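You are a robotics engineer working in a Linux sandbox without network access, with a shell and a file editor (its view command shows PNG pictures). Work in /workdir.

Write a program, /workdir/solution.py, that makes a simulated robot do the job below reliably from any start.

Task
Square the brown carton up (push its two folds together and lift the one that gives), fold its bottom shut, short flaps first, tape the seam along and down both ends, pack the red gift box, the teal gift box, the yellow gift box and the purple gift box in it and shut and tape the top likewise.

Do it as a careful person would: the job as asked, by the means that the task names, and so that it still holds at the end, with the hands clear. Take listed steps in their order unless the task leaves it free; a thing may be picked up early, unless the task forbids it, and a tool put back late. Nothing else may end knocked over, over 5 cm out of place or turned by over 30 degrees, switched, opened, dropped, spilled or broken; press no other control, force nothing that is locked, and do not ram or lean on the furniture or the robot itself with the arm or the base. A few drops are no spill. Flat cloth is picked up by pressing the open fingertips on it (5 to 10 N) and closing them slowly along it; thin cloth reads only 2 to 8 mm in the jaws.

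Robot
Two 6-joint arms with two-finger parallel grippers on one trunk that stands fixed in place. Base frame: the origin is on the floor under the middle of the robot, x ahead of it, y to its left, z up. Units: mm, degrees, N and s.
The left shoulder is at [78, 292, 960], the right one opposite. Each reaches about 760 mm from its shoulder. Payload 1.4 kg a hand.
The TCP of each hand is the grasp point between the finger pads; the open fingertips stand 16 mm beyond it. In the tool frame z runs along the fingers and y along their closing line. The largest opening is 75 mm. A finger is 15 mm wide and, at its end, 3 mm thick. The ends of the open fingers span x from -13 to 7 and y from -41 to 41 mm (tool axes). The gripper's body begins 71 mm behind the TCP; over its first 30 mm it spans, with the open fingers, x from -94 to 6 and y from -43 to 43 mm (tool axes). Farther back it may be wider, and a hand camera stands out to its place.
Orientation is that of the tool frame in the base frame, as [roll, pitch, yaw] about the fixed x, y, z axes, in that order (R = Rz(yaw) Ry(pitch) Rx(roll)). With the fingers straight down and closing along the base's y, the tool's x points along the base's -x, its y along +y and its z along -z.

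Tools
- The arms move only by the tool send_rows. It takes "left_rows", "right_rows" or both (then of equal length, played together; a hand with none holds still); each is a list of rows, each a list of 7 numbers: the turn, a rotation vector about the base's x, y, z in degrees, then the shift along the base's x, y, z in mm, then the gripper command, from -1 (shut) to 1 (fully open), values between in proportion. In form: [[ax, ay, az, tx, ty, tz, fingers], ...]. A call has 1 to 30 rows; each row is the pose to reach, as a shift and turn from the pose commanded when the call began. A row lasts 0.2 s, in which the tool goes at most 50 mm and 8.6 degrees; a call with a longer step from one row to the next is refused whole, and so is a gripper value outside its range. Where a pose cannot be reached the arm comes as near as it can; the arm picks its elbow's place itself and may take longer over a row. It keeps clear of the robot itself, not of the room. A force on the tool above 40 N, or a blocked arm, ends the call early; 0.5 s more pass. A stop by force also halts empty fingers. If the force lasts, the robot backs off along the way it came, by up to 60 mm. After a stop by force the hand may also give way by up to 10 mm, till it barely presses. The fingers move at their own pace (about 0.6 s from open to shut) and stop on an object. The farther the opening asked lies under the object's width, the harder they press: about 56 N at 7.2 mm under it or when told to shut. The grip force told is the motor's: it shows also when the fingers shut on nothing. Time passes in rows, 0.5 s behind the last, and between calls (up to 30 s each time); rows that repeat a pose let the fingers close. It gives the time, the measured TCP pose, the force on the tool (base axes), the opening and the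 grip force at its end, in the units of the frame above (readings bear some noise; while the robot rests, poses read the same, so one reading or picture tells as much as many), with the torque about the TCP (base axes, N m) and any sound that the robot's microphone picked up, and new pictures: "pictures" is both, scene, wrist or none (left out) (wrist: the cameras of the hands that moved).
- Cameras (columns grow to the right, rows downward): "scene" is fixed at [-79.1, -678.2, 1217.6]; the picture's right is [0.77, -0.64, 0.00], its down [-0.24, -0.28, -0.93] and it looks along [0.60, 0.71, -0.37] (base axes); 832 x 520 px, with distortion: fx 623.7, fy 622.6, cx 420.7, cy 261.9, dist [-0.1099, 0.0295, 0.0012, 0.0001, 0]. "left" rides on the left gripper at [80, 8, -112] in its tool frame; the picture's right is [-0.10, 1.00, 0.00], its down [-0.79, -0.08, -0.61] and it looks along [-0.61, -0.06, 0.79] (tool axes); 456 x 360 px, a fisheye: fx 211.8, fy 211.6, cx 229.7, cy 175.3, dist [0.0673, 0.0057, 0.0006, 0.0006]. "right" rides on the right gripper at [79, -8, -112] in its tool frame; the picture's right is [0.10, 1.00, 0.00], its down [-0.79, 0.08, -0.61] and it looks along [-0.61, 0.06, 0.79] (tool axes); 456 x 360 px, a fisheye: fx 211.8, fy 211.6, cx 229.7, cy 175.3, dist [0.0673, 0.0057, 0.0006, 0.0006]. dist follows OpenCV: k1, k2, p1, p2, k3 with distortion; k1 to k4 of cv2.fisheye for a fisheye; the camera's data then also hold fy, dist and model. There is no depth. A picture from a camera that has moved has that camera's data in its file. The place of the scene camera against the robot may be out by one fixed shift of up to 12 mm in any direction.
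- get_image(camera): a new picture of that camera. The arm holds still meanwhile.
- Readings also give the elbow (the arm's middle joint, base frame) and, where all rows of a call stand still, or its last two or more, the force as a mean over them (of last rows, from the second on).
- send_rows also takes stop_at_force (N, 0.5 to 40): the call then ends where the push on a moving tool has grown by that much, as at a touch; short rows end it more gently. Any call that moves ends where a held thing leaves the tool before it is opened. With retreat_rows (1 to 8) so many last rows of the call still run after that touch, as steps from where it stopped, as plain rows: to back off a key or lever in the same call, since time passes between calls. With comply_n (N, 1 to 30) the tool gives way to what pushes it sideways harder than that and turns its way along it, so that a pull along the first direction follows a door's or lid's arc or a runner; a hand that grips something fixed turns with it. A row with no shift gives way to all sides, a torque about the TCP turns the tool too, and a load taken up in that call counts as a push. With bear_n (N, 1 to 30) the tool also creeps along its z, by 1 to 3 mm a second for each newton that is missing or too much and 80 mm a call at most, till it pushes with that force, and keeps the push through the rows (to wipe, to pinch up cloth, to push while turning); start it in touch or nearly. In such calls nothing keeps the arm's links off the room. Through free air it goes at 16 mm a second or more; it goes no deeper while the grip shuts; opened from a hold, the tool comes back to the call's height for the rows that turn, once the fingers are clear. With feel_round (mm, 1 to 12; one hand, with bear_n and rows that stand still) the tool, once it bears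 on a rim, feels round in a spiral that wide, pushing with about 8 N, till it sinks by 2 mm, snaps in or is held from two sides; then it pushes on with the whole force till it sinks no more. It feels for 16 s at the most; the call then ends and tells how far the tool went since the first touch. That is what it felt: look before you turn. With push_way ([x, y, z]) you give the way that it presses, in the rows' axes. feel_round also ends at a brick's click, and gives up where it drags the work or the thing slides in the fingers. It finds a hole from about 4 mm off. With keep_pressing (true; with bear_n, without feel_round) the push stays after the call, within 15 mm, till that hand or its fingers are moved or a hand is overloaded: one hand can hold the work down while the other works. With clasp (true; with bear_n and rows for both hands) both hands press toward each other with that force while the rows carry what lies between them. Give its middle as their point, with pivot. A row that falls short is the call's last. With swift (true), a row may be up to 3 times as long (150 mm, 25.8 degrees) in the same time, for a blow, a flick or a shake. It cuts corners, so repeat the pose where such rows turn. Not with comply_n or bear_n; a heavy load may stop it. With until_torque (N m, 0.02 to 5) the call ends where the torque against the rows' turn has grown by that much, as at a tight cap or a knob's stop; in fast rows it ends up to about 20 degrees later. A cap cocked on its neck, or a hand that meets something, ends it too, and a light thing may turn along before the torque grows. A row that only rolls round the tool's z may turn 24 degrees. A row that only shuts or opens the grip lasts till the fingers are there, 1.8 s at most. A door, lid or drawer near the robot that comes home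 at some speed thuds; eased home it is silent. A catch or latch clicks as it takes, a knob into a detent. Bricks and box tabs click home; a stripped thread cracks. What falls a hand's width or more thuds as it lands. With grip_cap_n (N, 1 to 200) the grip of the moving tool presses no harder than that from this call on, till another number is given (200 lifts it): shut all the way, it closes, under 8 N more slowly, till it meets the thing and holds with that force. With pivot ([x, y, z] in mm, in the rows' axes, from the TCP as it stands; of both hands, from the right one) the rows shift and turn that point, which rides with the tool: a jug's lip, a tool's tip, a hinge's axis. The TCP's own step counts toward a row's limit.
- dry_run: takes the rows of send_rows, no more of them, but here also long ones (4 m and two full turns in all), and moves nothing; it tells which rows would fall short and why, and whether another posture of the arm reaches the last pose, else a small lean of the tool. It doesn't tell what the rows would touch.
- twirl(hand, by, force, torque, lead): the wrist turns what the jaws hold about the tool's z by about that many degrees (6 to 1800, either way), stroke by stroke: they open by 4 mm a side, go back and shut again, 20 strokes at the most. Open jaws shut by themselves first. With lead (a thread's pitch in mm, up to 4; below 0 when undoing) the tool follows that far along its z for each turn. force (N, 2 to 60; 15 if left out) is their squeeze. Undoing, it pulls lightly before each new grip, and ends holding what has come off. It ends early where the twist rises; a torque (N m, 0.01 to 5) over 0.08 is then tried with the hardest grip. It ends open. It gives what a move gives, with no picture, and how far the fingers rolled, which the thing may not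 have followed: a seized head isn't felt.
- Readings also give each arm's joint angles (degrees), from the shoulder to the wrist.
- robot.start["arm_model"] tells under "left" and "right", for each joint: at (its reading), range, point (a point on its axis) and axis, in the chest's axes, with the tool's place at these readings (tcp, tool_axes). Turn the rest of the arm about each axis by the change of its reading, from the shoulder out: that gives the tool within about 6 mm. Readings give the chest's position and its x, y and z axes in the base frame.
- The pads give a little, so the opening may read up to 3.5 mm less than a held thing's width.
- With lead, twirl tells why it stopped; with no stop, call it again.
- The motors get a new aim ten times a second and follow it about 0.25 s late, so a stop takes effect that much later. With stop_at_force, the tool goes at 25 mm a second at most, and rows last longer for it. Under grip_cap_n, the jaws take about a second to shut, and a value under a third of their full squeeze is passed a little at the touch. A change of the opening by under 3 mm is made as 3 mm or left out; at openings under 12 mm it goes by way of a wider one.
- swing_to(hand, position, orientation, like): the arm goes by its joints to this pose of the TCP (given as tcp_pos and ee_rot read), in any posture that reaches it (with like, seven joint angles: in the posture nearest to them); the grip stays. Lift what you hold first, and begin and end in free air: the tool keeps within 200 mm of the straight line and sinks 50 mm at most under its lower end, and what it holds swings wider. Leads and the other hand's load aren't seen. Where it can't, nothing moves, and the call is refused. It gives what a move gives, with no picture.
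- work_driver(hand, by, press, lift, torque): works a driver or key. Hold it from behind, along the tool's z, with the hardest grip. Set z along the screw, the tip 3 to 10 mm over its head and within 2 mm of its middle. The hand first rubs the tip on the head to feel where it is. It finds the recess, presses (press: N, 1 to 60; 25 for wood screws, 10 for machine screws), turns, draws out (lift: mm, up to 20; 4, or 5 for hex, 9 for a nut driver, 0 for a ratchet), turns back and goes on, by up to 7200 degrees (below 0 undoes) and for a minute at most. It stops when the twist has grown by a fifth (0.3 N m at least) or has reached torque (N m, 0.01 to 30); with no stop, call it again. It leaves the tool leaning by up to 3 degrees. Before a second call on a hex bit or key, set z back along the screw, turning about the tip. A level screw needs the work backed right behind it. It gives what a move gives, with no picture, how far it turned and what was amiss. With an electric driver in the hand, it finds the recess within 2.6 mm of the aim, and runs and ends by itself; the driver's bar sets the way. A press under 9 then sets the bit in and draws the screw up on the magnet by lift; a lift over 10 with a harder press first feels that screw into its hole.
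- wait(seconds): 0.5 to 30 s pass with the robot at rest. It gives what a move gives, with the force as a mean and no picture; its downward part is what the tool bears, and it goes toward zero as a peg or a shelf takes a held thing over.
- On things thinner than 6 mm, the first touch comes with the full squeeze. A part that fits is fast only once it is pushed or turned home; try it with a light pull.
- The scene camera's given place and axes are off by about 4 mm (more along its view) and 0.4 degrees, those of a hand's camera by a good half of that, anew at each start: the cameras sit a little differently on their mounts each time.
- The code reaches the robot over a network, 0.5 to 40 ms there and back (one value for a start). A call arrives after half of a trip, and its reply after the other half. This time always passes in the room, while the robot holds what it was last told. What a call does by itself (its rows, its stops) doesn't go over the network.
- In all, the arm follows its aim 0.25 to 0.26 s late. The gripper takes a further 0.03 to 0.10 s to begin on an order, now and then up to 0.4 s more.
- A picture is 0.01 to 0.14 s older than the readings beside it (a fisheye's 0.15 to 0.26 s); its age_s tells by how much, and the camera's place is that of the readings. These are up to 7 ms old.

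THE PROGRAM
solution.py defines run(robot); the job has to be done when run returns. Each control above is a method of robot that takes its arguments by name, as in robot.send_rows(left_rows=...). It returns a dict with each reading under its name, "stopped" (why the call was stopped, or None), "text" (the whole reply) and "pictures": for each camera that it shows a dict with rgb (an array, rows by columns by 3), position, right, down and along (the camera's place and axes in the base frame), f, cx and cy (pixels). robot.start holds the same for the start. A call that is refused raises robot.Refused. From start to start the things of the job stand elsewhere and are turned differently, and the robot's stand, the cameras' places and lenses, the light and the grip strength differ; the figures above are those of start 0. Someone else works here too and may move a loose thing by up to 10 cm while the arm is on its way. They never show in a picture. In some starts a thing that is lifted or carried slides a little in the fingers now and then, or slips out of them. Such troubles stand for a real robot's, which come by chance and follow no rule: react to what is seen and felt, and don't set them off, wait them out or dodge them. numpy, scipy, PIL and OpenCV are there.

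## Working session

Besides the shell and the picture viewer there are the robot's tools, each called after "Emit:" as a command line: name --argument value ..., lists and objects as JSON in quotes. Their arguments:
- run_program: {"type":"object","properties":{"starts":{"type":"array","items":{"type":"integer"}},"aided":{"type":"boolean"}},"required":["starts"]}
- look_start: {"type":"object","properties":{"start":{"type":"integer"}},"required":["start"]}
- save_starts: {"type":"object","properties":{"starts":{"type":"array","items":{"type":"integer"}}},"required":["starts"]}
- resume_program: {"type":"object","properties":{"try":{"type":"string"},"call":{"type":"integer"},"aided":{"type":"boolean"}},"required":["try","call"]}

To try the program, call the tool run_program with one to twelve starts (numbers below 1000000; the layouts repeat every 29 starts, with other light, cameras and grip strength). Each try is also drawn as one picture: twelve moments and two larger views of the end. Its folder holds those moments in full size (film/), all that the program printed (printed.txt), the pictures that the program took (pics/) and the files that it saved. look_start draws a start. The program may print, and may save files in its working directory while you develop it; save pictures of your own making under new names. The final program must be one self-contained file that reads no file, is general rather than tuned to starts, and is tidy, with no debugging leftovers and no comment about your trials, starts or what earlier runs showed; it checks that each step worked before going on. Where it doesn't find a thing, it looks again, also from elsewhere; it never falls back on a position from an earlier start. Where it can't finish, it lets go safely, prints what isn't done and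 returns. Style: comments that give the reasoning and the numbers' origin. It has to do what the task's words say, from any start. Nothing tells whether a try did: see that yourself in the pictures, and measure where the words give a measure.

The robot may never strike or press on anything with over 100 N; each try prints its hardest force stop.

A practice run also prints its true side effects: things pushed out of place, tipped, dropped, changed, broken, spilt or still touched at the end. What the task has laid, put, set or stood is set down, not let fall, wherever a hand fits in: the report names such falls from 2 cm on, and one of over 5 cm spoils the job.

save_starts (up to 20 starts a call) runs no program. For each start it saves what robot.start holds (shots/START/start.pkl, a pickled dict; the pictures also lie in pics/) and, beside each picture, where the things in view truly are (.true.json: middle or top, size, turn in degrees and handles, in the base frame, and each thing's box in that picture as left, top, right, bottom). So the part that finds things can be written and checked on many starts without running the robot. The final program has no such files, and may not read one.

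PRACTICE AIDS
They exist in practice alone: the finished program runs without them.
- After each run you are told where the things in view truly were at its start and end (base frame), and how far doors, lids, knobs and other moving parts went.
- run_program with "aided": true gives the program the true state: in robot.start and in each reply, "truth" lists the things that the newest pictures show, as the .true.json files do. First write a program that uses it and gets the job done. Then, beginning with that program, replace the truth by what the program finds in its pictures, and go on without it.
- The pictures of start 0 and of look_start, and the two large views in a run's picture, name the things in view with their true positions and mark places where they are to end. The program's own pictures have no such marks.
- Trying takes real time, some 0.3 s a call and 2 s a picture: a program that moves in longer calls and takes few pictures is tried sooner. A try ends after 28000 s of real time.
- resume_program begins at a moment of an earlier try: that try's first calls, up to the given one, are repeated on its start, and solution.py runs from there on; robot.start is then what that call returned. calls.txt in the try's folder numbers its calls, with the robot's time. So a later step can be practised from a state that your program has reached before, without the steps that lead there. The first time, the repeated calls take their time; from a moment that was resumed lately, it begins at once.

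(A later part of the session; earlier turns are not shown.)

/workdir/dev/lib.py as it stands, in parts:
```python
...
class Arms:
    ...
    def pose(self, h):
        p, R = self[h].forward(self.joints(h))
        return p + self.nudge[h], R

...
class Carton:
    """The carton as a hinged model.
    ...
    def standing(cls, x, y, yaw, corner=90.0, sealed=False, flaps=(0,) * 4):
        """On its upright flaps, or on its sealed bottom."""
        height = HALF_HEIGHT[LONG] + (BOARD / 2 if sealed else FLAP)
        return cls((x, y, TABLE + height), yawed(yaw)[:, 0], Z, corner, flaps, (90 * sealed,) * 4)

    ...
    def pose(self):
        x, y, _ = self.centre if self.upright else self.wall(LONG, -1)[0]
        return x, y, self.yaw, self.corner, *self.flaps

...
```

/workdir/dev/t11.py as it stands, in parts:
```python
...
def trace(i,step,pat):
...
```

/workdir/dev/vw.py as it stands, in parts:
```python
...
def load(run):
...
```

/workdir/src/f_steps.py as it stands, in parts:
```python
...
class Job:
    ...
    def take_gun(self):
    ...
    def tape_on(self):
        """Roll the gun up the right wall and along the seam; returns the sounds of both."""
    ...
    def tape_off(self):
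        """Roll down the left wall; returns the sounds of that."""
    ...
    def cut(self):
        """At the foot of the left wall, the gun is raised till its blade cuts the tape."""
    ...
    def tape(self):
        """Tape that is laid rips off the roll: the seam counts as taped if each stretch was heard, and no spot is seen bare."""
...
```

```bash
cd /workdir; cat src/e_eyes*; cat src/c_things*
```

```text
# ---------------------------------------------------------------- finding the things

PARK = {"left": Way(np.array([250, 230, 990.0]), DOWN, 75), "right": Way(np.array([250, -110, 990.0]), DOWN, 75)}
ASIDE = {"left": Way(np.array([240, 335, 985.0]), DOWN), "right": Way(np.array([250, -360, 990.0]), DOWN)}

# Postures from which the hand's camera sees the middle of the table. They lie as far apart in
# every joint as can be, so that the pictures tell the joints' offsets apart.
SURVEY = {"left": [(59, -18, 124, 50, 118, -30), (23, 27, 87, 29, 85, -105), (21, 37, 56, 79, 84, -107), (62, 71, 29, 71, 160, -98),
                   (63, 29, 107, -8, 109, 108), (8, 25, 124, -25, 32, 104), (-6, 62, 51, 77, 15, 70), (-8, -6, 129, 34, 25, 82)],
          "right": [(-10, -12, 110, 70, 85, -20), (-34, -11, 114, 64, 69, -109), (-23, 39, 64, 76, 72, -80), (45, 42, 84, 36, 159, -99),
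                    (65, 35, 72, 79, 135, -95), (51, -15, 129, 44, 115, 105), (14, 25, 102, 41, 52, 97), (-32, 44, 95, 23, 10, 104)]}
UNSEEN = [Block((700, 0, TABLE), np.eye(3), (1000, 3000, 200)), Block((800, -130, 860), np.eye(3), (330, 700, 260))]  # before the first look
BOARDS = {"gift": (200, 200), "tape": (329, 159)}


# The shapes as pictures show them: the dark rims of flat things are lost in their shadows, and a gift's edges are rounded.

def flat_shape(x, y, yaw):
    return Carton.lying(x, y, yaw, FLAT).faces()


def gift_shape(x, y, yaw, z, tipped):
    return gift_blocks(Place(np.array([x, y, z]), yaw, tipped), GIFT - 1.4)


def gun_shape(x, y, yaw, z, _):
    """The gun's red parts: the hub's disc, as six crossed strips, and the handle."""
    origin, axes = gun_frame(Place(np.array([x, y, z]), yaw))
    hub = [Block(origin + axes @ (ROLL + [0, 1.5, 24.5]), axes @ yawed(a), (75.5, 20.2, 1)) for a in range(0, 180, 30)]
    return hub + [Block(origin + axes @ [-229, 32, -2], axes, (126, 19, 30))]


def loose_thing(name, place):
    """A gift or the gun, to be fitted."""
    shape, colour = (gun_shape, "red") if name == "gun" else (gift_shape, name)
    return Thing(shape, colour, (*place.foot[:2], place.yaw, place.foot[2], place.tipped), (15, 15, 10, 0, 0))


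def place_of(thing):
    x, y, yaw, z, tipped = thing.pose.value
    return Place(np.array([x, y, z]), yaw, tipped)


def card_shape(x, y, yaw):
    """The card with the instructions: an A3 sheet that leans back."""
    axes = yawed(yaw) @ about(1, 30)
    return [Block(np.array([x, y, TABLE + 5]) + axes[:, 2] * 148.5, axes, (3, 420, 297))]


def board_shape(name):
    return lambda x, y, yaw: [Block((x, y, ON_BOARD - 0.75), yawed(yaw), (*BOARDS[name], 1.5))]


def board_block(name, x, y, yaw):
    return Block((x, y, TABLE + 4), yawed(yaw), (*BOARDS[name], 8))


def facing(views, x, y, span, count=4):
    """The pictures that show this part of the table best."""
    spots = np.array([(x + a * span[0], y + b * span[1], TABLE + 40) for a in np.linspace(-1, 1, 7) for b in np.linspace(-1, 1, 7)])
    return sorted(views, key=lambda v: -(sample(v.usable, v.project(spots)) * v.lens["f"] ** 0.5 / norm(spots - v.position)).sum())[:count]


def locate(views, thing, tries, others=(), free=()):
    """Seeks a thing in ever wider (span, turns, step) until it is found."""
    start = thing.pose.value.copy()
    for span, turns, step in tries:
        thing.pose = Guess(start, thing.pose.spread)
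        search(facing(views, *start[:2], span), thing, span, turns, step)
        refine(facing(views, *thing.pose.value[:2], (50, 50), 5), [thing], [thing.pose, *free], others)
        note('  locate', thing.colour, thing.pose.value, round(100 * thing.fit), thing.seen)  # DEV
        if thing.found():
            return True
    return False


class Eyes:
    """Knows where the things are."""

    def __init__(self, robot, arms):
        self.robot, self.arms = robot, arms
        pictures = robot.start["pictures"]
        self.cameras = {h: Camera(pictures[h], arms[h], TOLD[h].forward(arms.reading(h))) for h in SIDE}
        self.cameras["scene"] = Camera(pictures["scene"])
        self.places = {}  # of the gun and the gifts, while they are on the table
        self.missing = set()  # those of them that have been dropped, or were not where they should be
        self.boards, self.card, self.edge = {}, [], None

    def blocks(self, but_for=None):
        loose = [(gun_blocks if name == "gun" else gift_blocks)(place) for name, place in self.places.items() if name != but_for]
        return sum(loose, [*self.boards.values(), *self.card])

    def take(self, name):
        arms, camera = self.arms, self.cameras[name]
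        picture, joints = self.robot.get_image(camera=name)["pictures"][name], None
        if camera.arm:  # the picture's own pose is newer than the last readings
            position, axes = told_pose(picture)
            R = axes @ camera.axes.T
            joints = arms.joints(name) - arms[name].offset.value + TOLD[name].inverse(position - R @ camera.position, R)[0] - arms.reading(name)
        taken(self, name, picture, joints)  # DEV
        return View(camera, picture, joints, np.vstack([arms.body(h) for h in SIDE]) + [0, 0, 0, 3])

    def tour(self, blocks):
        """Pictures from those of the survey's postures that the blocks leave free; the first and the last are the fixed camera's."""
        arms = self.arms
        arms.travel(PARK, blocks)
        views = [self.take(name) for name in ("scene", "right", "left")]
        for h in SIDE:
            for q in np.array(SURVEY[h], float):
                if clearance(arms.body(h, q, 75), blocks) > 10:
                    arms.travel({h: Way(*arms[h].forward(q), 75, point=ZERO), OTHER[h]: ASIDE[OTHER[h]]}, blocks)
                    views.append(self.take(h))
        arms.travel(PARK, blocks)
        return views + [self.take("scene")]

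    def survey(self):
        """Calibrates arms and cameras on the flat carton, then finds everything else; returns the carton."""
        missing = ["flat carton"]
        for _ in range(3):
            views = self.tour(ROOM + UNSEEN)
            flat = Thing(flat_shape, "brown", (480, -110, -60))
            if not any(locate([v], flat, [((150, 170), range(-88, 90, 4), 10)], free=[v.camera.error]) for v in views[:3]):
                continue
            after = Thing(flat_shape, "brown", flat.pose.value)
            refine(views[-1:], [after], [after.pose])
            if after.found() and norm(after.pose.value - flat.pose.value) < 4 or not after.sought:  # nobody has moved it meanwhile
                missing = self.study(views[:-1], flat)
                if not missing:
                    return Carton.lying(*flat.pose.value, FLAT)
        raise Trouble("not to be seen: " + ", ".join(missing))

    def study(self, views, flat):
        """Returns the names of the things that it doesn't find."""
        calibration = [g for camera in self.cameras.values() for g in camera.guesses()] + [v.stray for v in views]
        for doubt in 1, 0.3:
            for view in views[1:]:
                align(view, [flat], doubt)
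            refine(views, [flat], [flat.pose, *calibration], reaches=(8, 6, 4))

        # Each search starts on the side of the table where the thing is laid out, and then widens.
        things = {name: loose_thing(name, Place(np.array([500, 150, ON_BOARD]), 0)) for name in GIFTS}
        things["gun"] = loose_thing("gun", Place(np.array([580, -480, ON_BOARD]), 0))
        for name in GIFTS:
            locate(views, things[name], [((200, 180), range(0, 90, 18), 7), ((260, 600), range(0, 90, 18), 7)])
        locate(views, things["gun"], [((180, 150), range(-24, 25, 6), 8), ((260, 300), range(-180, 180, 8), 8)])
        if not all(t.found() for t in things.values()):
            return [name for name, t in things.items() if not t.found()]
        x, y, yaw = things["gun"].pose.value[:3]
        things["tape"] = Thing(board_shape("tape"), "brown", (x - 36 * cosd(yaw), y - 36 * sind(yaw), yaw))
        things["gift"] = Thing(board_shape("gift"), "brown", (*np.mean([things[name].pose.value[:2] for name in GIFTS], 0), 0))
        things["card"] = Thing(card_shape, "white", (780, -130, 0))
        gun = gun_blocks(place_of(things["gun"]))
        tall = gun + [b for name in GIFTS for b in things[name].blocks()]
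        locate(views, things["tape"], [((40, 40), range(-12, 13, 4), 8), ((130, 130), range(-32, 33, 4), 8)], tall)
        locate(views, things["gift"], [((60, 60), range(0, 90, 5), 8), ((160, 160), range(0, 90, 5), 8)], tall)
        locate(views, things["card"], [((170, 240), range(-24, 25, 4), 12)], tall)

        sharp = [flat] + [things[name] for name in (*GIFTS, *BOARDS)]
        refine(views, sharp, [t.pose for t in sharp] + calibration, gun, (5, 3, 3))
        refine(views, [things["gun"]], [things["gun"].pose], reaches=(4, 3))
        self.places = {name: place_of(things[name]) for name in (*GIFTS, "gun")}
        self.boards = {name: board_block(name, *things[name].pose.value) for name in BOARDS}
        self.card = things["card"].blocks()
        self.edge = self.table_edge(views, flat)
        report(self, views, flat, things)  # DEV
        return []

    def table_edge(self, views, flat):
        """The front edge runs along y, where the table's grey ends most sharply."""
        x, y = np.meshgrid(np.arange(520, 180, -4.0), np.arange(-700, 380, 8.0), indexing="ij")
        spots = np.stack([x, y, np.full_like(x, TABLE)], -1)
        bare = clearance(dots(spots)[:, :, None], self.blocks() + flat.blocks()) > 12
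        weights = [sample(v.usable, v.project(spots)) * bare for v in views]
        grey = sum(w * sample(v.colour("grey"), v.project(spots)) for v, w in zip(views, weights)).sum(1) / (sum(weights).sum(1) + 1e-6)
        return x[np.convolve(grey, [-1] * 4 + [1] * 4, "valid").argmax() + 4, 0] + 2

    def ground(self, place):
        """The place at the height of what is under it."""
        x, y, _ = place.foot
        return place._replace(foot=np.array([x, y, ON_BOARD if clearance(np.array([(x, y, TABLE + 4, 0)]), self.boards.values()) < 0 else TABLE]))

    def carton_thing(self, box, spread):
        return Thing(lambda *pose: box.posed(*pose).faces(), "brown", box.pose(), spread)

    def find_carton(self, views, guesses):
        """The guess that fits best, put where the pictures show it; the first guess is the likeliest."""
        best = (0, None)
        for attempt in ((28, 28), range(-9, 10, 3), 7), ((150, 150), range(-88, 90, 6), 10):
            for k, guess in enumerate(guesses):
                thing = self.carton_thing(guess, (15, 15, 8, *guess.looseness()))
                locate(views, thing, [attempt], self.blocks(), [v.stray for v in views])
                best = max(best, (thing.fit * (thing.seen > 40) - 0.04 * (k > 0), guess.posed(*thing.pose.value)), key=lambda b: b[0])
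            if best[0] > 0.7:
                break
        seen(self, best, views)  # DEV
        return best[1] if best[0] > 0.5 else None

    def find_loose(self, views, name, box):
        """Whether a gift or the gun is in its place or is found near it. What is hidden is taken to be there still."""
        place, others = self.places[name], box.blocks() + self.blocks(name)
        thing = loose_thing(name, place)
        refine(views, [thing], [thing.pose], others, (4, 3))
        note('check', name, thing.pose.value - thing.pose.mean, round(100 * thing.fit), thing.seen)  # DEV
        if name not in self.missing and (thing.found() or thing.sought < 25):
            return True
        things = [loose_thing(name, place._replace(tipped=tipped)) for tipped in ((0,) if name == "gun" else (0, 90))]
        for thing, turns in zip(things, (range(-90, 91, 6) if name == "gun" else range(-45, 45, 15), range(-90, 90, 15))):
            if locate(views, thing, [((150, 150), turns, 6)], others):
                thing.pose.value[3] = thing.pose.mean[3] = self.ground(place_of(thing)).foot[2]
                refine(views, [thing], [thing.pose], others, (6, 3))
        best = max(things, key=lambda t: t.found() * (t.fit - 0.1 * (t is not things[0])))
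        note('FOUND', name, best.pose.value, round(100 * best.fit), best.seen)  # DEV
        if best.found():
            self.places[name] = place_of(best)
            self.missing.discard(name)
        return best.found()

    def look(self, guesses):
        """Finds the carton and sees to the other things, from where the hands are or else from all round."""
        self.views = [self.take(name) for name in ("scene", "right", "left")]
        box = self.find_carton(self.views, guesses)
        if box and all([self.find_loose(self.views, name, box) for name in self.places]):
            return box
        views = self.tour(ROOM + UNSEEN + self.blocks() + [b for guess in ([box] if box else guesses) for b in guess.blocks()])
        box = box or self.find_carton(views, guesses)
        if not box:
            raise Trouble("the carton is not to be seen")
        for name in self.places:
            if not self.find_loose(views, name, box) and name in self.missing:
                raise Trouble(f"not to be seen: {name}")
        return box

    def close_look(self, h, name, box):
        """The place of a gift or the gun as the hand over it sees it."""
        thing = loose_thing(name, self.places[name])
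        refine([self.take(h)], [thing], [thing.pose], box.blocks() + self.blocks(name))
        note('close', name, thing.pose.value - thing.pose.mean, round(100 * thing.fit), thing.seen, thing.sought)  # DEV
        draw(f'close{CALL[0]}.png', 1, 1.5)  # DEV
        if thing.sought > 15:
            if thing.fit < 0.4 or norm(thing.pose.value - thing.pose.mean) > 18:
                self.missing.add(name)
                raise Trouble(f"not where it was: {name}")
            self.places[name] = place_of(thing)
        return self.places[name]

    def sight(self, hands, box):
        """A close look at the carton, which corrects these hands' places against it."""
        views = [self.take(h) for h in hands]
        for view in views:
            view.stray.spread[:] = np.repeat([0.25, 3.5], 3)
        thing = self.carton_thing(box, (0, 0, 0.5, *np.divide(box.looseness(), 4)))
        refine(views, [thing], [thing.pose] + [v.stray for v in views], self.blocks(), (8, 5, 3))
        note('sight', *[v.stray.value[3:] for v in views], round(100 * thing.fit), thing.seen)  # DEV
        draw(f'sight{CALL[0]}.png', len(views), 1.5)  # DEV
        if thing.sought > 30 and thing.fit < 0.5:
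            raise Trouble("the carton is not where it was")
        for h, view in zip(hands, views):
            self.arms.nudge[h] = view.stray.value[3:]

    def sees_inside(self, h, name, box):
        """Whether this hand's camera sees the gift's colour through the carton's opening."""
        view = self.take(h)
        uv = view.project(np.array([box.point(u, n, -12) for u in range(-105, 106, 6) for n in range(-72, 73, 6)]))
        area = 36 * (sample(view.colour(name), uv) * sample(view.usable, uv)).sum()
        note('inside', name, area)  # DEV
        return area > 200

    def bare_spots(self, box):
        """How many spots on the seam and the end walls the last look shows without tape, which is more orange than the card beside it."""
        bare = 0
        for u, a, normal in [(u, 6, Z) for u in range(-96, 97, 32)] + [(s * 113.5, -22, s * box.U) for s in (-1, 1)]:
            spots = np.array([[box.point(u, n, a) for n in across] for across in ((-10, 10), (-50, 50))])
            excess = []
            for view in self.views:
                uv = view.project(spots)
                if unit(view.position - spots[0, 0]) @ normal > 0.25 and sample(view.usable, uv).min() > 0.9:
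                    seam, beside = sample(view.chroma, uv).mean(1)
                    excess.append(seam / beside)
            note('tape', u, a, excess)  # DEV
            bare += max(excess, default=2) < 1.15
        return bare
# ---------------------------------------------------------------- the things of the job

SHORT, LONG = 0, 1
BOARD = 3.5  # thickness of the carton's card
FLAP = 76.4  # from hinge to edge
INSIDE = (150, 220)  # length of the short and the long walls
HALF_HEIGHT = (46.7, 50.7)  # the long walls are taller, so that their flaps lie on the short ones
FLAT = 2.1  # corner angle of the flat carton: the card's thickness keeps it from 0
SIDES = [(SHORT, -1), (SHORT, 1), (LONG, -1), (LONG, 1)]


class Carton:
    """The carton as a hinged model.

    U runs along the seam, to the right; A points to the end that is worked on; N = A x U points
    away from the robot when it stands, and up when it lies. `corner` is 90 when it is square.
    `flaps` and `under` are the fold angles, in the order of SIDES, at that end and the other."""

    def __init__(self, centre, U, A=Z, corner=90.0, flaps=(0,) * 4, under=(0,) * 4):
        self.centre, self.U, self.A, self.N = np.array(centre, float), U, A, np.cross(A, U)
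        self.corner, self.flaps, self.under = corner, flaps, under
        self.axes = np.array([U, self.N, A]).T
        self.yaw, self.upright, self.sealed = heading(U), A[2] > 0.5, under[0] > 45

    @classmethod
    def standing(cls, x, y, yaw, corner=90.0, sealed=False, flaps=(0,) * 4):
        """On its upright flaps, or on its sealed bottom."""
        height = HALF_HEIGHT[LONG] + (BOARD / 2 if sealed else FLAP)
        return cls((x, y, TABLE + height), yawed(yaw)[:, 0], Z, corner, flaps, (90 * sealed,) * 4)

    @classmethod
    def lying(cls, x, y, yaw, corner=90.0, sealed=False):
        """On a long wall, whose middle is at x, y, with the end to work on toward the robot."""
        U, ahead, _ = yawed(yaw).T
        centre = np.array([x, y, TABLE + BOARD]) + INSIDE[SHORT] / 2 * (U * cosd(corner) + Z * sind(corner))
        return cls(centre, U, -ahead, corner, under=(90 * sealed,) * 4)

    def but(self, **changes):
        return Carton(**{key: changes.get(key, getattr(self, key)) for key in ("centre", "U", "A", "corner", "flaps", "under")})

    def pose(self):
        x, y, _ = self.centre if self.upright else self.wall(LONG, -1)[0]
        return x, y, self.yaw, self.corner, *self.flaps

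    def posed(self, x, y, yaw, corner, *flaps):
        return (Carton.standing if self.upright else Carton.lying)(x, y, yaw, corner, self.sealed).but(flaps=flaps)

    def looseness(self):
        """By how much the corner and the flaps may be off."""
        if self.corner < 15:
            return 3 * (self.corner > FLAT), 0, 0, 0, 0
        return 1.5 if self.sealed else 12, *[10 if 10 < f < 80 else 5 for f in self.flaps]

    def point(self, u, n, a):
        """a counts from the short flaps' hinges."""
        return self.centre + self.axes @ [u, n, a + HALF_HEIGHT[SHORT]]

    def local(self, p):
        return (p - self.point(0, 0, 0)) @ self.axes

    def wall(self, kind, sign):
        """Its middle, its direction and its outward normal."""
        slant = self.U * cosd(self.corner) + self.N * sind(self.corner)
        along, across = (slant, self.U * INSIDE[LONG]) if kind == SHORT else (self.U, slant * INSIDE[SHORT])
        out = sign * unit(across - along * (across @ along))
        return self.centre + sign * across / 2 + out * BOARD / 2, along, out

    def flap(self, kind, sign, fold, end=1):
        """The middle of its hinge, its direction from there, and the normal of its outer face."""
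        middle, _, out = self.wall(kind, sign)
        A = end * self.A
        return middle + A * HALF_HEIGHT[kind], A * cosd(fold) - out * sind(fold), out * cosd(fold) + A * sind(fold)

    def panel(self, kind, sign, fold, end=1):
        hinge, outward, normal = self.flap(kind, sign, fold, end)
        return Block(hinge + outward * FLAP / 2, np.array([self.wall(kind, sign)[1], outward, normal]).T, (INSIDE[kind] - 6, FLAP, BOARD))

    def panels(self):
        """{(end, kind, sign): Block}; end 0 is the wall."""
        panels = {}
        for k, (kind, sign) in enumerate(SIDES):
            middle, along, out = self.wall(kind, sign)
            panels[0, kind, sign] = Block(middle, np.array([along, self.A, out]).T, (INSIDE[kind], 2 * HALF_HEIGHT[kind], BOARD))
            for end, folds in ((1, self.flaps), (-1, self.under)):
                panels[end, kind, sign] = self.panel(kind, sign, folds[k], end)
        return panels

    def blocks(self, *but_for):
        return [block for key, block in self.panels().items() if key not in but_for]

    def faces(self):
        """The blocks as pictures show them: when it lies flat, its dark rims are lost in their shadows."""
        return [Block(b.centre + 1.25 * Z, b.axes, 2 * b.half - [0, 1, 2.5]) if self.corner < 10 else b for b in self.blocks()]

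    def hull(self):
        """One block round the walls and what is below them; if it lies, round its flaps too."""
        top, section = self.point(0, 0, 6), (227 + 150 * abs(cosd(self.corner)), 150 * sind(self.corner) + 7)
        if self.upright:
            return Block((*top[:2], (top[2] + TABLE) / 2), self.axes, (*section, top[2] - TABLE))
        return Block(self.centre, self.axes, (*section, 2 * (HALF_HEIGHT[LONG] + FLAP)))


GIFTS = ("red", "teal", "yellow", "purple")
GIFT = np.array([54, 54, 76.0])
ON_BOARD = TABLE + 8

# Where a gift or the gun is: the middle of its foot, its yaw, and 90 for a gift that lies on its side.
Place = namedtuple("Place", "foot yaw tipped", defaults=(0,))


def gift_pose(gift, up=0):
    """The middle of its bottom, and its axes."""
    axes = yawed(gift.yaw) @ about(1, gift.tipped)
    return gift.foot + Z * (GIFT[0 if gift.tipped else 2] / 2 + up) - axes[:, 2] * GIFT[2] / 2, axes


def gift_blocks(gift, size=GIFT):
    bottom, axes = gift_pose(gift)
    return [Block(bottom + axes[:, 2] * GIFT[2] / 2, axes, size)]


# The tape gun in its own frame: the origin is the roller's middle, x runs from the handle to the
# nose, y from the roller's side to the roll's. It lies with z up.
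ROLL = np.array([-104.5, 57.5, 0])  # middle of the roll of tape, whose radius is 55
ROLLER = 12.5  # radius
GUN_CENTRE, GUN_WEIGHT = np.array([-121, 50, 0.0]), 4.4
GUN_BALLS = np.array([(x, 33, 0, 20) for x in (-281, -251, -221, -191)] + [(-6, 8, z, 20) for z in (-15, 15)]
                     + [(*(ROLL + 28 * yawed(a)[:, 0]), 36) for a in range(0, 360, 60)], float)


def gun_frame(gun):
    """Origin and axes of a lying gun, whose Place is that of its roll."""
    axes = yawed(gun.yaw)
    return gun.foot + Z * 29 - axes @ ROLL, axes


def gun_blocks(gun):
    origin, axes = gun_frame(gun)
    return ([Block(origin + axes @ [-232, 33, 0], axes, (126, 22, 36)), Block(origin + axes @ [-16, 10, 0], axes, (60, 50, 58))]
            + [Block(origin + axes @ ROLL, axes @ yawed(a), (102, 43, 58)) for a in (0, 45, 90, 135)])
```

```bash
cd /workdir/dev; cat t11.py; cat snap.py; cat fake.py
```

```text
from snap import *
import traceback
def trace(i,step,pat):
    job,r=load(i,step); old=lib.Arms.log
    def w(a):
        r.low={}; watch(a)
        bad={k:v for k,v in r.low.items() if pat(k,v)}
        if bad:
            fs=[f for f in traceback.extract_stack() if f.name in vars(Job)]; print(i,bad,fs[-1].name,fs[-1].line[:110])
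    lib.Arms.log=w
    for n,f in plan(job):
        if n!=step: break
        try: f()
        except Trouble as t: print(t,[ (x.name,x.line[:90]) for x in traceback.extract_tb(t.__traceback__) if x.name in vars(Job)][-2:]); break
    return job
if __name__=='__main__':
    trace(4,'tape',lambda k,v:k=='gap' and v<10)
    trace(7,'tape',lambda k,v:k=='gap' and v<10)
    j=trace(11,'tape',lambda k,v:False); print(j.eyes.places['gun'],j.home,j.box.pose(),j.arms['right'].offset.value)
    trace(0,'open2',lambda k,v:k=='gap' and v<12)
"snap.py step layouts: pickles the offline job just before a step (dev/snap/L_step.pkl)"
from fake import *
def load(i,step,verbose=False):
    f=f'/workdir/dev/snap/{i}_{step}.pkl'; job,r=make(i,0,verbose=False)
    if os.path.exists(f):
        a,e,j,r.p,r.r=pickle.load(open(f,'rb')); job.arms.__dict__.update(dec(a)); job.eyes.__dict__.update(dec(e,job.arms)); job.__dict__.update(dec(j))
    else:
        for n,g in plan(job):
            if n==step: break
            g()
        os.makedirs('/workdir/dev/snap',exist_ok=True)
        pickle.dump((enc({k:v for k,v in job.arms.__dict__.items() if k not in('robot','model')}),enc({k:v for k,v in job.eyes.__dict__.items() if k not in('robot','arms')}),enc({k:v for k,v in job.__dict__.items() if k not in('arms','eyes')}),r.p,r.r),open(f,'wb'))
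    if verbose: lib._out=sys.stdout
    return job,r
def one(i):
    try: load(i,sys.argv[1])
    except Trouble as t: print(i,t)
if __name__=='__main__':
    from multiprocessing import Pool
    with Pool(2) as p: p.map(one,eval('['+sys.argv[2]+']') if len(sys.argv)>2 else range(29),1)
"kinematic stand-in for the robot and the eyes: checks reach and clearances without the simulator"
import sys,os,pickle,time; sys.path.insert(0,'/workdir/dev')
import lib; from lib import *
lib.FAKE=True; lib._out=sys.stdout
LAY=pickle.load(open('/workdir/dev/layouts.pkl','rb'))
START=pickle.load(open('/workdir/shots/0/start.pkl','rb'))
class F:
    class Refused(Exception): pass
    def __init__(s):
        s.start=START; s.r=dict(s.start); s.r['stopped']=None; s.t=0; s.job=None; s.low={}; s.calls=0
        s.p={h:(np.array(s.start[h+'_tcp_pos']),Rotation.from_euler('xyz',s.start[h+'_ee_rot'],degrees=True).as_matrix()) for h in SIDE}
    def mark(s,k,v): s.low[k]=min(s.low.get(k,99),round(float(v)))
    def send_rows(s,left_rows=None,right_rows=None,**k):
        r=dict(s.r); s.t+=.2*len(left_rows or right_rows)+.5; r['clock']=s.t; s.calls+=1
        assert not(left_rows and right_rows) or len(left_rows)==len(right_rows)
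        for h,rows in (('left',left_rows),('right',right_rows)):
            if rows:
                last=s.p[h]
                for w in rows:
                    p,R=s.p[h][0]+w[3:6],turn(w[:3])@s.p[h][1]
                    if norm(p-last[0])>50 or norm(rotvec(R@last[1].T))>8.6: print('ROW LONG',h,norm(p-last[0]),norm(rotvec(R@last[1].T)))
                    last=p,R
                s.p[h]=(p,R); r[h+'_opening']=max((w[6]+1)*37.5,s.gripped(h))
        a=s.job.arms
        for h in SIDE:   # pretend that the world pushes back exactly
            w=a.way[h]; q=TOLD[h].inverse(*s.p[h])[0]; q0,m=a.solve(h,w); lag=np.degrees(a.torque(h,q0,w.point,w.force)/STIFFNESS)
            tw=np.radians(lag)@a[h].jacobian(q0,ZERO); lag/=max(1,norm(tw[:3])*1000/MAX_LAG[0],np.degrees(norm(tw[3:]))/MAX_LAG[1]); p,R=TOLD[h].forward(q-lag)
            r[h+'_tcp_pos']=list(p); r[h+'_ee_rot']=list(Rotation.from_matrix(R).as_euler('xyz',degrees=True))
            if (left_rows,right_rows)[h=='right']: s.mark('m'+h[0],m); s.mark('c'+h[0],min((a.sent[h]-LOW).min(),(HIGH-a.sent[h]).min()))
        r['heard']='rip snap'; s.r=r; return r
    def gripped(s,h):
        f=sys._getframe()
        while f:
            if f.f_code.co_name in WIDTH: s.__dict__['w'+h]=WIDTH[f.f_code.co_name]; break
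            f=f.f_back
        else:
            if not s.job.arms.held[h].width: s.__dict__['w'+h]=0
        return s.__dict__.get('w'+h,0)
    def wait(s,seconds): s.t+=seconds; s.r=dict(s.r,clock=s.t); return s.r
    def swing_to(s,**k): return s.r
WIDTH={'stand_up':3.5,'pull_square':3.5,'pick':52,'grip_gun':22}
def watch(a):
    job=lib.JOB[0]; r=a.robot
    if not job or job.box is None: return
    B={h:a.body(h) for h in SIDE}; r.mark('gap',gap(B['left'],B['right']))
    for h,b in B.items():
        c=[clearance(b[FINGERS:],[k]) for k in job.around()]; r.mark('o'+h[0]+(str(np.argmin(c)) if min(c)<2 else ''),min(c))
        r.mark('b'+h[0],clearance(np.delete(b,np.s_[:FINGERS],0)[:23],job.box.blocks())) if job.box.upright else 0
class FakeEyes(Eyes):
    def __init__(s,robot,arms): s.robot,s.arms=robot,arms; s.places,s.boards,s.card,s.edge,s.missing={},{},[],None,set()
    def survey(s):
        L=LAY[s.layout]; s.arms.travel(PARK,ROOM+UNSEEN)
        s.places={n:Place(np.array([*g[:2],ON_BOARD]),g[2]) for n,g in L['gifts'].items()}
        s.boards={'gift':board_block('gift',*L['gb']),'tape':board_block('tape',*L['tb'])}; s.card=card_shape(*L['card']); s.edge=L['edge']
        s.places['gun']=Place(np.array([*L['gun'][:2],ON_BOARD]),L['gun'][2]); return Carton.lying(*L['flat'],FLAT)
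    def look(s,g):
        b=g[0]; p=np.array(b.pose()); p[:3]+=s.rng.normal(0,1,3)*s.noise; return b.posed(*p)
    def sight(s,*a,**k): pass
    def close_look(s,h,name,box): return s.places[name]
    def shows(s,*a): return True
    def sees_inside(s,*a): return True
    def bare_spots(s,*a): return 0
    def take(s,*a): pass
    def peek(s,*a): pass
def make(layout,seed=0,noise=(4,4,2),verbose=False):
    lib.Eyes=FakeEyes; r=F(); lib.JOB[0]=None; lib.Arms.log=watch
    job=Job(r); r.job=job; lib.JOB[0]=job; rng=np.random.default_rng(seed*100+layout); job.eyes.layout,job.eyes.rng,job.eyes.noise=layout,rng,np.array(noise)
    for h in SIDE:
        job.arms[h].offset.value[:]=np.clip(rng.normal(0,1,6),-1.5,1.5)*[.5,.5,.5,3.3,1.2,3.3]; job.arms.take_stock(h)
    if not verbose: lib._out=open('/dev/null','w')
    return job,r
```

```bash
cd /workdir/dev; rm -rf snap/*; time python3 - <<'E'
from t11 import *
from multiprocessing import Pool
def a(i):
    trace(i,'tape',lambda k,v:k=='gap' and v<14)
with Pool(2) as p: p.map(a,[4,7])
E
```

```text
7 {'gap': 13} tape_on arms.go({"right": gun(*w, -U - 7 * Z)}, pace=8, learn=0.6, free={"right": Z}, slack=22)
7 {'gap': 4} tape_on arms.go({"right": gun(*w, -U - 7 * Z)}, pace=8, learn=0.6, free={"right": Z}, slack=22)
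7 {'gap': 8} cut arms.go({"left": [left, left._replace(at=left.at + 14 * Z)], "right": [gun(-ON_WALL - 25, -45, 40), gun(-ON_WA
real	0m22.917s
user	0m36.622s
sys	0m5.781s
```

```bash
cd /workdir/dev; sed -n 1,318p ../src/a_geometry*
```

```text
from collections import Counter, namedtuple
from functools import lru_cache, partial
from itertools import product

import cv2
import numpy as np
from scipy.optimize import least_squares  # DEV
from scipy.spatial.transform import Rotation

# ---------------------------------------------------------------- geometry (mm, degrees, N)

X, Y, Z = np.eye(3)
ZERO = np.zeros(3)
TABLE = 740.0


class Trouble(Exception):
    """A step did not go as planned."""


def sind(a):
    return np.sin(np.radians(a))


def cosd(a):
    return np.cos(np.radians(a))


def norm(v):
    return np.linalg.norm(v, axis=-1)


def unit(v):
    v = np.asarray(v, float)
    return v / norm(v)[..., None]


def wrap(a, period=360):
    return (a + period / 2) % period - period / 2


def angle(a, b):
    return np.degrees(np.arccos(np.clip((unit(a) * unit(b)).sum(-1), -1, 1)))


def heading(v):
    return np.degrees(np.arctan2(v[1], v[0]))


def turn(rotvec):
    return Rotation.from_rotvec(rotvec, degrees=True).as_matrix()


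def rotvec(R):
    return Rotation.from_matrix(R).as_rotvec(degrees=True)


def about(axis, a):
    """Turn about the base's axis number 0, 1 or 2; a may be an array."""
    i, j = (axis + 1) % 3, (axis + 2) % 3
    R = np.zeros(np.shape(a) + (3, 3))
    R[..., axis, axis] = 1
    R[..., i, i] = R[..., j, j] = cosd(a)
    R[..., j, i], R[..., i, j] = sind(a), -sind(a)
    return R


def yawed(a):
    return about(2, a)


def frame(z, x):
    """The orientation with this z axis whose x axis comes nearest to x."""
    z = unit(z)
    x = unit(x - z * np.dot(x, z))
    return np.array([x, np.cross(z, x), z]).T


def between(a, b, f):
    return a + (b - a) * f


def ease(f):
    f = np.clip(f, 0, 1)
    return f * f * (3 - 2 * f)


def shortfall(value, want):
    return np.maximum(0, want - value) ** 2


class Guess:
    """Numbers to be fitted to pictures, believed to lie within `spread` of where they start."""

    def __init__(self, value, spread):
        self.value, self.mean, self.spread = (np.array(v, float) for v in (value, value, spread))


class Block:
    """A cuboid, for keeping clear of things."""

    def __init__(self, centre, axes, size):
        self.centre, self.axes, self.half = np.array(centre, float), axes, np.array(size) / 2
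        self.top = self.centre[2] + np.abs(axes[2]) @ self.half

    def distance(self, columns):
        centre, axes, half = (v.astype(columns.dtype) for v in (self.centre, self.axes, self.half))
        d = np.abs(axes.T @ (columns - centre[:, None])) - half[:, None]
        return np.sqrt((np.maximum(d, 0) ** 2).sum(0)) + np.minimum(d.max(0), 0)


# ---------------------------------------------------------------- the arms' model

# Links and ranges as robot.start["arm_model"] gives them; its third joint is a dummy.
SIDE = {"left": -1, "right": 1}
OTHER = {"left": "right", "right": "left"}
LOW = np.array([-148, -88, 20, -88, 2, -118.0])  # the elbow is straight at 14
HIGH = np.array([173, 118, 175, 88, 178, 118.0])
UPPER_ARM, FOREARM, WRIST = np.array([0, 0, 264.0]), np.array([-60, 0, 245.0]), np.array([0.25, 0, 74.26])
HAND = np.array([44, 0, 166.0])  # from the last joint to the TCP
TIP = np.array([0, 0, 16.0])
DOWN = np.diag([-1.0, 1, -1])

# The motors are springs (N m per radian: their torque over their lag). Behind the motors, unseen by
# the readings, the gears give way (degrees per N m) and have play (degrees), as the cameras show.
STIFFNESS = np.array([80, 80, 80, 10, 10, 10.0])
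GIVE = np.array([0.057, 0.057, 0.057, 0.4, 0.4, 0.4])
PLAY = np.array([0, 0, 0, 0.13, 0.16, 0])


@lru_cache
def hand_balls(h, opening):
    """The hand as balls (x, y, z, radius) in the tool frame, fingertips first.

    The fingers are wedges with a hollow -x side that thicken from 3 to 25 mm; then come the
    gripper's plate, its motor, and the camera on its bracket."""
    balls = []
    for z, back, thick in ((13, -6, 3), (4, -12, 4), (-6, -19, 7), (-16, -27, 10), (-29, -37, 16), (-42, -50, 22), (-57, -78, 25)):
        r = max(thick / 2, 3)
        across = np.linspace(back, 6 - r, int((6 - r - back) / max(1.3 * r, 7)) + 1 + (z < 10))
        balls += [(x, s * (opening + thick) / 2, z, r) for x in across for s in (-1, 1)]
    balls += [(x, y, -78, 11) for x in (-84, -64, -44, -24, -4) for y in (-34, 0, 34)] + [(-82, 0, -96, 14)]
    balls += [(-44, 0, z, 31) for z in (-108, -137, -166)]
    balls += [(5, 0, -130, 12), (30, 0, -135, 12), (55, 0, -135, 12), (86, -8 * SIDE[h], -120, 20)]
    return np.array(balls, float)


TIPS, FINGERS = 12, len(hand_balls("left", 0)) - 23  # balls of the last 25 mm, and of the whole fingers


def clearance(balls, blocks, enough=60.0):
    """Least distance of each set of balls from the blocks, up to `enough`."""
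    flat = balls.reshape(-1, 4).T.astype(np.float32)
    least = np.full(flat.shape[1], enough, np.float32)
    for block in blocks:
        close = np.flatnonzero(flat[2] - flat[3] < block.top + enough)
        least[close] = np.minimum(least[close], block.distance(flat[:3, close]) - flat[3, close])
    return least.reshape(balls.shape[:-1]).min(-1).astype(float)


def dots(points):
    """Points as balls of no size."""
    return np.concatenate([points, np.zeros(points.shape[:-1] + (1,))], -1)


def floor_room(points, blocks):
    """Least distance of each set of points on the table from the blocks, of which even a thin board counts as a wall."""
    return clearance(dots(points), [Block(b.centre, b.axes, 2 * b.half + 200 * (b.axes[2, 2] > 0.99) * Z) for b in blocks])


def gap(a, b):
    """Least distance between two bodies; the thin fingertips are left out."""
    a, b = (v[..., v.reshape(-1, *v.shape[-2:])[0, :, 3] >= 5, :] for v in (a, b))
    a, b = ((v - [400, 0, 950, 0]).astype(np.float32) for v in (a, b))
    square = a[..., :3] @ np.swapaxes(-2 * b[..., :3], -1, -2)
    square += (a[..., :, None, :3] ** 2).sum(-1) + 1
    square += (b[..., None, :, :3] ** 2).sum(-1)
    return ((np.sqrt(square) - a[..., :, None, 3]).min(-2) - b[..., 3]).min(-1).astype(float)


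def spread_orientations():
    """Tool orientations 5 degrees apart in direction (down to slightly up) and 12 in roll."""
    k = np.arange(900) + 0.5
    z, a = k / 720 - 1, k * 137.508
    directions = np.c_[np.sqrt(1 - z * z) * cosd(a), np.sqrt(1 - z * z) * sind(a), z]
    return np.concatenate([frame(d, np.array([-1, 0, -1.01])) @ yawed(np.arange(0, 360, 12)) for d in directions])


ORIENTATIONS = spread_orientations()
JITTER = turn(np.random.default_rng(0).normal(0, 3.5, (200, 3)) * (np.arange(200) > 0)[:, None])

# A place on a planned path: where the tool point is, how the hand has turned since the path's
# start, and the blocks to keep clear of there: all of the hand, and all but its fingers.
Stop = namedtuple("Stop", "at turn blocks near opening", defaults=(np.eye(3), (), (), 0))
Choice = namedtuple("Choice", "R cost room balls variant")


class Arm:
    """An arm's kinematics. `mounting` is its shoulder's shift, and its tilt about x and y."""

    def __init__(self, hand, tilt=0.0):
        self.hand, self.side = hand, SIDE[hand]
        self.mounting = Guess([0, 0, 0, 0, tilt], [4, 4, 5, 0.5, 0.6])
        self.offset = Guess(np.zeros(6), [0.8, 0.8, 0.8, 3.5, 1.5, 3.5])  # true joint angles minus readings

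    def shoulder(self):
        """Its place and axes. A shift makes up for the wrist's offset: the TCP is never read far wrong."""
        *shift, roll, pitch = self.mounting.value
        return np.array([60 + 4.4 * self.offset.value[3], -300.0 * self.side, 960]) + shift, about(0, roll) @ about(1, pitch)

    def chain(self, q):
        """For joint angles (..., 6): points on the joints, their axes, the TCP and its orientation."""
        s, (origin, tilt) = self.side, self.shoulder()
        base = tilt @ yawed(s * q[..., 0])
        upper, fore, wrist = (base @ about(1, q[..., 1:k].sum(-1)) for k in (2, 3, 4))
        R = wrist @ about(0, s * (q[..., 4] - 90)) @ yawed(s * q[..., 5])
        links = [0 * base[..., 0], 20.26 * base[..., 0], upper @ UPPER_ARM, fore @ FOREARM, wrist @ WRIST, 0 * base[..., 0]]
        points = origin + np.cumsum(np.stack(links, -2), -2)
        axes = np.stack([s * base[..., 2]] + [base[..., 1]] * 3 + [s * wrist[..., 0], s * R[..., 2]], -2)
        return points, axes, points[..., 5, :] + R @ HAND, R

    def forward(self, q):
        return self.chain(q)[2:]

    def inverse(self, p, R):
        """Joint angles for TCP poses, and how far they stay from the limits (below 0: out of reach)."""
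        s, (origin, tilt) = self.side, self.shoulder()
        c = (p - R @ HAND - origin) @ tilt
        swing = np.degrees(np.arctan2(c[..., 1], c[..., 0]))
        M = yawed(-swing) @ tilt.T @ R
        pitch = wrap(np.degrees(np.arctan2(M[..., 0, 2], M[..., 2, 2])) - 110) + 110
        w = about(1, pitch) @ WRIST
        out, up = np.hypot(c[..., 0], c[..., 1]) - 20.26 - w[..., 0], c[..., 2] - w[..., 2]
        a, b, d = norm(UPPER_ARM), norm(FOREARM), np.hypot(out, up)
        bend = np.arccos(np.clip((d * d - a * a - b * b) / (2 * a * b), -1, 1))
        lift = np.degrees(np.arctan2(out, up) - np.arctan2(b * np.sin(bend), a + b * np.cos(bend)))
        elbow = np.degrees(bend + np.arctan2(-FOREARM[0], FOREARM[2]))
        lean = -np.degrees(np.arcsin(np.clip(M[..., 1, 2], -1, 1)))
        roll = np.degrees(np.arctan2(M[..., 1, 0], M[..., 1, 1]))
        q = np.stack([s * swing, lift, elbow, pitch - lift - elbow, 90 + s * lean, s * roll], -1)
        read = q - self.offset.value
        return q, np.minimum(np.minimum(read - LOW, HIGH - read).min(-1), (a + b - d) / 2)

    def jacobian(self, q, point):
        """Motion of a tool point (m) and turn of the tool per radian of each joint, one joint a row."""
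        points, axes, p, R = self.chain(q)
        return np.hstack([np.cross(axes, p + R @ point - points) / 1000, axes])

    def beyond(self, q, torque=0):
        """How far the joints stand beyond their readings while the motors add this torque."""
        points, axes, p, R = self.chain(q)
        weights = ((2, (points[1] + points[2]) / 2, 11.8), (3, (points[2] + points[3]) / 2, 9.8), (5, points[4], 4.9), (6, p + R @ [-35, 0, -110], 7.8))
        load = sum(np.cross(axes, points - centre)[:, 2] * weight / 1000 * (np.arange(6) < k) for k, centre, weight in weights) - torque
        return self.offset.value + GIVE * load + PLAY * np.tanh(load / 0.03)

    def body(self, q, opening=0, held=()):
        """Hand, held thing and arm as balls (..., n, 4) in the base frame."""
        points, axes, p, R = self.chain(q)
        hand = np.vstack([hand_balls(self.hand, opening), *held])
        _, root, elbow, wrist, last, _ = np.moveaxis(points, -2, 0)
        motor = self.side * axes[..., 4, :]
        arm = [last - 72 * motor, last - 40 * motor, (last + wrist) / 2]
        arm += [wrist + f * (elbow - wrist) for f in np.arange(6) / 5] + [elbow + f * (root - elbow) for f in (0.25, 0.5)]
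        centres = np.concatenate([p[..., None, :] + hand[:, :3] @ np.swapaxes(R, -1, -2), np.stack(arm, -2)], -2)
        radii = np.r_[hand[:, 3], 35, 33, 33, 36, 34, 34, 34, 34, 42, 38, 38]
        return np.concatenate([centres, np.broadcast_to(radii[:, None], centres.shape[:-1] + (1,))], -1)

    def rank(self, stops, prefer, among=ORIENTATIONS, point=TIP, opening=0, want=12, other=None, keep=800):
        """Orientations for a path, best first: liked by prefer, well in reach and clear of things."""
        cost = prefer(among)
        among, cost = among[cost < cost.min() + 200], cost[cost < cost.min() + 200]
        solved = [self.inverse(s.at - s.turn @ among @ point, s.turn @ among) for s in stops]
        margin = np.min([m for _, m in solved], 0)
        cost = cost + shortfall(margin, 16) / 15 + 5 * shortfall(margin, 7)
        best = np.argsort(cost)[:keep]
        balls = np.stack([self.body(q[best], s.opening or opening) for s, (q, _) in zip(stops, solved)], 1)
        room = np.min([np.minimum(clearance(balls[:, k, TIPS:], s.blocks), clearance(balls[:, k, FINGERS:], s.near))
                       for k, s in enumerate(stops)], 0)
        if other is not None:
            room = np.minimum(room, gap(balls, other).min(1) - 12)
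        cost = cost[best] + shortfall(room, want) / 8
        order = np.argsort(cost)
        if WHY[0]: why(self, stops, among[best][order][0], point, opening, cost[order[0]])  # DEV
        return Choice(among[best][order], cost[order], np.minimum(room, margin[best] - 4)[order], balls[order], np.zeros(len(order)))

    def choose(self, stops, prefer, **options):
        rough = self.rank(stops, prefer, **options)
        fine = self.rank(stops, prefer, **dict(options, among=JITTER @ rough.R[0]))
        note('choose', self.hand, fine.cost[0], fine.room[0], fine.R[0].T[[0, 2]].round(2).tolist())  # DEV
        if fine.room[0] < -5:
            raise Trouble(f"the {self.hand} hand finds no room to work")
        return fine.R[0]


TOLD = {h: Arm(h) for h in SIDE}  # the arms as the robot itself reckons them


def merged(rankings):
    """One ranking from {variant of the path: its ranking}."""
    fields = [np.concatenate(f) for f in zip(*(r._replace(variant=r.variant + v) for v, r in rankings.items()))]
    order = np.argsort(fields[1])
    return Choice(*(f[order] for f in fields))


def choose_both(left, right, want=28):
    """From two rankings over paths played together, the best pair that keeps the arms apart."""
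    total = left.cost[:150, None] + right.cost[:150]
    best = (np.inf,)
    for i, j in zip(*np.unravel_index(np.argsort(total, axis=None)[:2500], total.shape)):
        if total[i, j] >= best[0]:
            break
        apart = gap(left.balls[i], right.balls[j]).min()
        best = min(best, (total[i, j] + shortfall(apart, want) / 8, i, j, apart))
    _, i, j, apart = best
    note('both', best, left.room[i], right.room[j], left.variant[i], right.variant[j], left.R[i].T[[0, 2]].round(2).tolist(), right.R[j].T[[0, 2]].round(2).tolist())  # DEV
    if min(left.room[i], right.room[j], apart - 12) < -3:
        raise Trouble("the two hands find no room to work together")
    return {"left": left.R[i], "right": right.R[j]}, {"left": left.variant[i], "right": right.variant[j]}
```

```bash
cd /workdir/dev; cat > t12.py <<'E'
from t11 import *
from multiprocessing import Pool
import io
def a(i):
    job,r=load(i,'tape'); s=io.StringIO(); lib._out=s; r.low={}
    job.tape()
    return i,np.array(job.box.pose()[:3]).round(),[l for l in s.getvalue().split('\n') if l[:5] in('press','holde')],r.low['gap']
with Pool(2) as p:
    for x in p.imap(a,eval(sys.argv[1])): print(*x)
E
time python3 t12.py "[4,7,8,9,10,12,13,14]"
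```

```text
4 [ 494. -145.  -57.] ['holder 52', 'press 131.8 -10.4 -78.0 [[0.25 -0.59 0.77] [0.7 -0.44 -0.56]]'] 1
7 [ 441. -149.  -62.] ['holder 52', 'press 116.2 -8.4 -78.0 [[0.33 -0.6 0.73] [0.64 -0.43 -0.64]]'] 4
8 [ 461. -167.  -51.] ['holder 52', 'press 0.4 12.4 -78.0 [[0.27 -0.56 0.78] [0.39 -0.68 -0.62]]'] 37
9 [ 448. -150.  -55.] ['holder 55', 'press 8.6 12.9 -78.0 [[0.35 -0.51 0.78] [0.49 -0.61 -0.62]]'] 27
10 [ 449. -162.  -47.] ['holder 55', 'press 0.4 12.9 -78.0 [[0.3 -0.54 0.78] [0.43 -0.65 -0.62]]'] 36
12 [ 462. -223.  -53.] ['holder 43', 'press 1.6 9.5 -78.0 [[0.1 -0.6 0.79] [0.55 -0.63 -0.55]]'] 33
13 [ 453. -160.  -54.] ['holder 55', 'press 0.4 14.8 -78.0 [[0.32 -0.53 0.78] [0.45 -0.64 -0.62]]'] 36
14 [ 451. -146.  -51.] ['holder 52', 'press 7.5 13.2 -78.0 [[0.34 -0.5 0.8] [0.56 -0.57 -0.59]]'] 27
real	1m22.551s
user	2m7.178s
sys	0m27.195s
```

```bash
cd /workdir/dev; cat > t13.py <<'E'
from t11 import *
from multiprocessing import Pool
import io
def a(p):
    job,r=load(8,'tape'); s=io.StringIO(); lib._out=s; r.low={}
    x,y,yaw,sealed=p; job.box=Carton.standing(x,y,yaw,90,sealed,job.box.flaps)
    job.eyes.boards={}; job.eyes.places={'gun':job.eyes.places['gun']}
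    job.take_gun(); r.low={}
    try: job.tape_on(); job.tape_off(); job.cut()
    except Trouble as t: return p,t
    return p,[l[:20] for l in s.getvalue().split('\n') if l[:5] in('press','holde')],r.low
with Pool(2) as p:
    for x in p.imap(a,[(x,-145,yaw,s) for s in (0,1) for x in (450,490) for yaw in (-60,-55,-50,-45,-40)]): print(*x)
E
time python3 t13.py
```

```text
(450, -145, -60, 0) ['holder 55', 'press 46.3 2.9 -78.0'] {'mr': 31, 'cr': 25, 'gap': 15, 'ol': 49, 'bl': 22, 'or': 52, 'br': 60, 'ml': 6, 'cl': 6}
(450, -145, -55, 0) ['holder 55', 'press 4.9 13.4 -78.0'] {'mr': 34, 'cr': 28, 'gap': 30, 'ol': 49, 'bl': 23, 'or': 46, 'br': 60, 'ml': 6, 'cl': 6}
(450, -145, -50, 0) ['holder 55', 'press 0.4 12.8 -78.0'] {'mr': 32, 'cr': 25, 'gap': 37, 'ol': 49, 'bl': 23, 'or': 41, 'br': 60, 'ml': 6, 'cl': 6}
(450, -145, -45, 0) ['holder 55', 'press 0.1 13.1 -78.0'] {'mr': 26, 'cr': 21, 'gap': 36, 'ol': 49, 'bl': 23, 'or': 38, 'br': 60, 'ml': 6, 'cl': 6}
(450, -145, -40, 0) ['holder 52', 'press 0.1 12.4 -78.0'] {'mr': 19, 'cr': 17, 'gap': 37, 'ol': 49, 'bl': 20, 'or': 37, 'br': 60, 'ml': 6, 'cl': 6}
(490, -145, -60, 0) ['holder 49', 'press 117.0 -8.5 -78'] {'mr': 37, 'cr': 31, 'gap': 10, 'ol': 49, 'bl': 17, 'or': 60, 'br': 60, 'ml': 6, 'cl': 6}
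(490, -145, -55, 0) ['holder 49', 'press 14.6 11.6 -78.'] {'mr': 33, 'cr': 30, 'gap': 28, 'ol': 47, 'bl': 17, 'or': 60, 'br': 60, 'ml': 6, 'cl': 6}
(490, -145, -50, 0) ['holder 49', 'press 1.6 10.4 -78.0'] {'mr': 27, 'cr': 26, 'gap': 32, 'ol': 49, 'bl': 18, 'or': 60, 'br': 60, 'ml': 6, 'cl': 6}
(490, -145, -45, 0) ['holder 49', 'press 0.6 14.9 -78.0'] {'mr': 19, 'cr': 22, 'gap': 36, 'ol': 49, 'bl': 18, 'or': 55, 'br': 60, 'ml': 6, 'cl': 6}
(490, -145, -40, 0) ['holder 49', 'press 0.5 18.9 -78.0'] {'mr': 11, 'cr': 18, 'gap': 34, 'ol': 49, 'bl': 18, 'or': 48, 'br': 60, 'ml': 6, 'cl': 6}
(450, -145, -60, 1) ['holder 61', 'press 5.0 15.9 -78.0'] {'mr': 23, 'cr': 26, 'gap': 29, 'ol': 49, 'bl': 27, 'or': 7, 'br': 60, 'ml': 6, 'cl': 6}
(450, -145, -55, 1) ['holder 61', 'press 0.4 10.8 -78.0'] {'mr': 21, 'cr': 20, 'gap': 36, 'ol': 49, 'bl': 27, 'or': 5, 'br': 60, 'ml': 6, 'cl': 6}
(450, -145, -50, 1) ['holder 61', 'press 0.1 14.0 -78.0'] {'mr': 19, 'cr': 20, 'gap': 34, 'ol': 49, 'bl': 27, 'or': 4, 'br': 60, 'ml': 6, 'cl': 6}
(450, -145, -45, 1) ['holder 61', 'press 0.1 13.2 -78.0'] {'mr': 17, 'cr': 18, 'gap': 36, 'ol': 49, 'bl': 27, 'or': 2, 'br': 60, 'ml': 6, 'cl': 6}
(450, -145, -40, 1) ['holder 61', 'press 0.1 22.1 -78.0'] {'mr': 13, 'cr': 13, 'gap': 34, 'ol': 49, 'bl': 27, 'or': 8, 'br': 60, 'ml': 6, 'cl': 6, 'or1': -3}
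(490, -145, -60, 1) ['holder 55', 'press 33.5 5.8 -78.0'] {'mr': 21, 'cr': 22, 'gap': 17, 'ol': 49, 'bl': 23, 'or': 3, 'br': 60, 'ml': 6, 'cl': 6}
(490, -145, -55, 1) ['holder 55', 'press 3.8 10.5 -78.0'] {'mr': 17, 'cr': 18, 'gap': 29, 'ol': 49, 'bl': 22, 'or': 10, 'br': 60, 'ml': 6, 'cl': 6}
(490, -145, -50, 1) ['holder 55', 'press 1.2 13.1 -40.0'] {'mr': 12, 'cr': 12, 'gap': 35, 'ol': 49, 'bl': 23, 'or': 7, 'br': 60, 'ml': 6, 'cl': 6}
(490, -145, -45, 1) ['holder 55', 'press 0.5 10.7 -78.0'] {'mr': 6, 'cr': 6, 'gap': 35, 'ol': 49, 'bl': 23, 'or': 6, 'br': 60, 'ml': 6, 'cl': 6}
(490, -145, -40, 1) ['holder 55', 'press 0.2 18.8 -78.0'] {'mr': 4, 'cr': 3, 'gap': 33, 'ol': 49, 'bl': 23, 'or': 5, 'br': 60, 'ml': 6, 'cl': 6}
real	0m48.672s
user	1m14.708s
sys	0m19.176s
```

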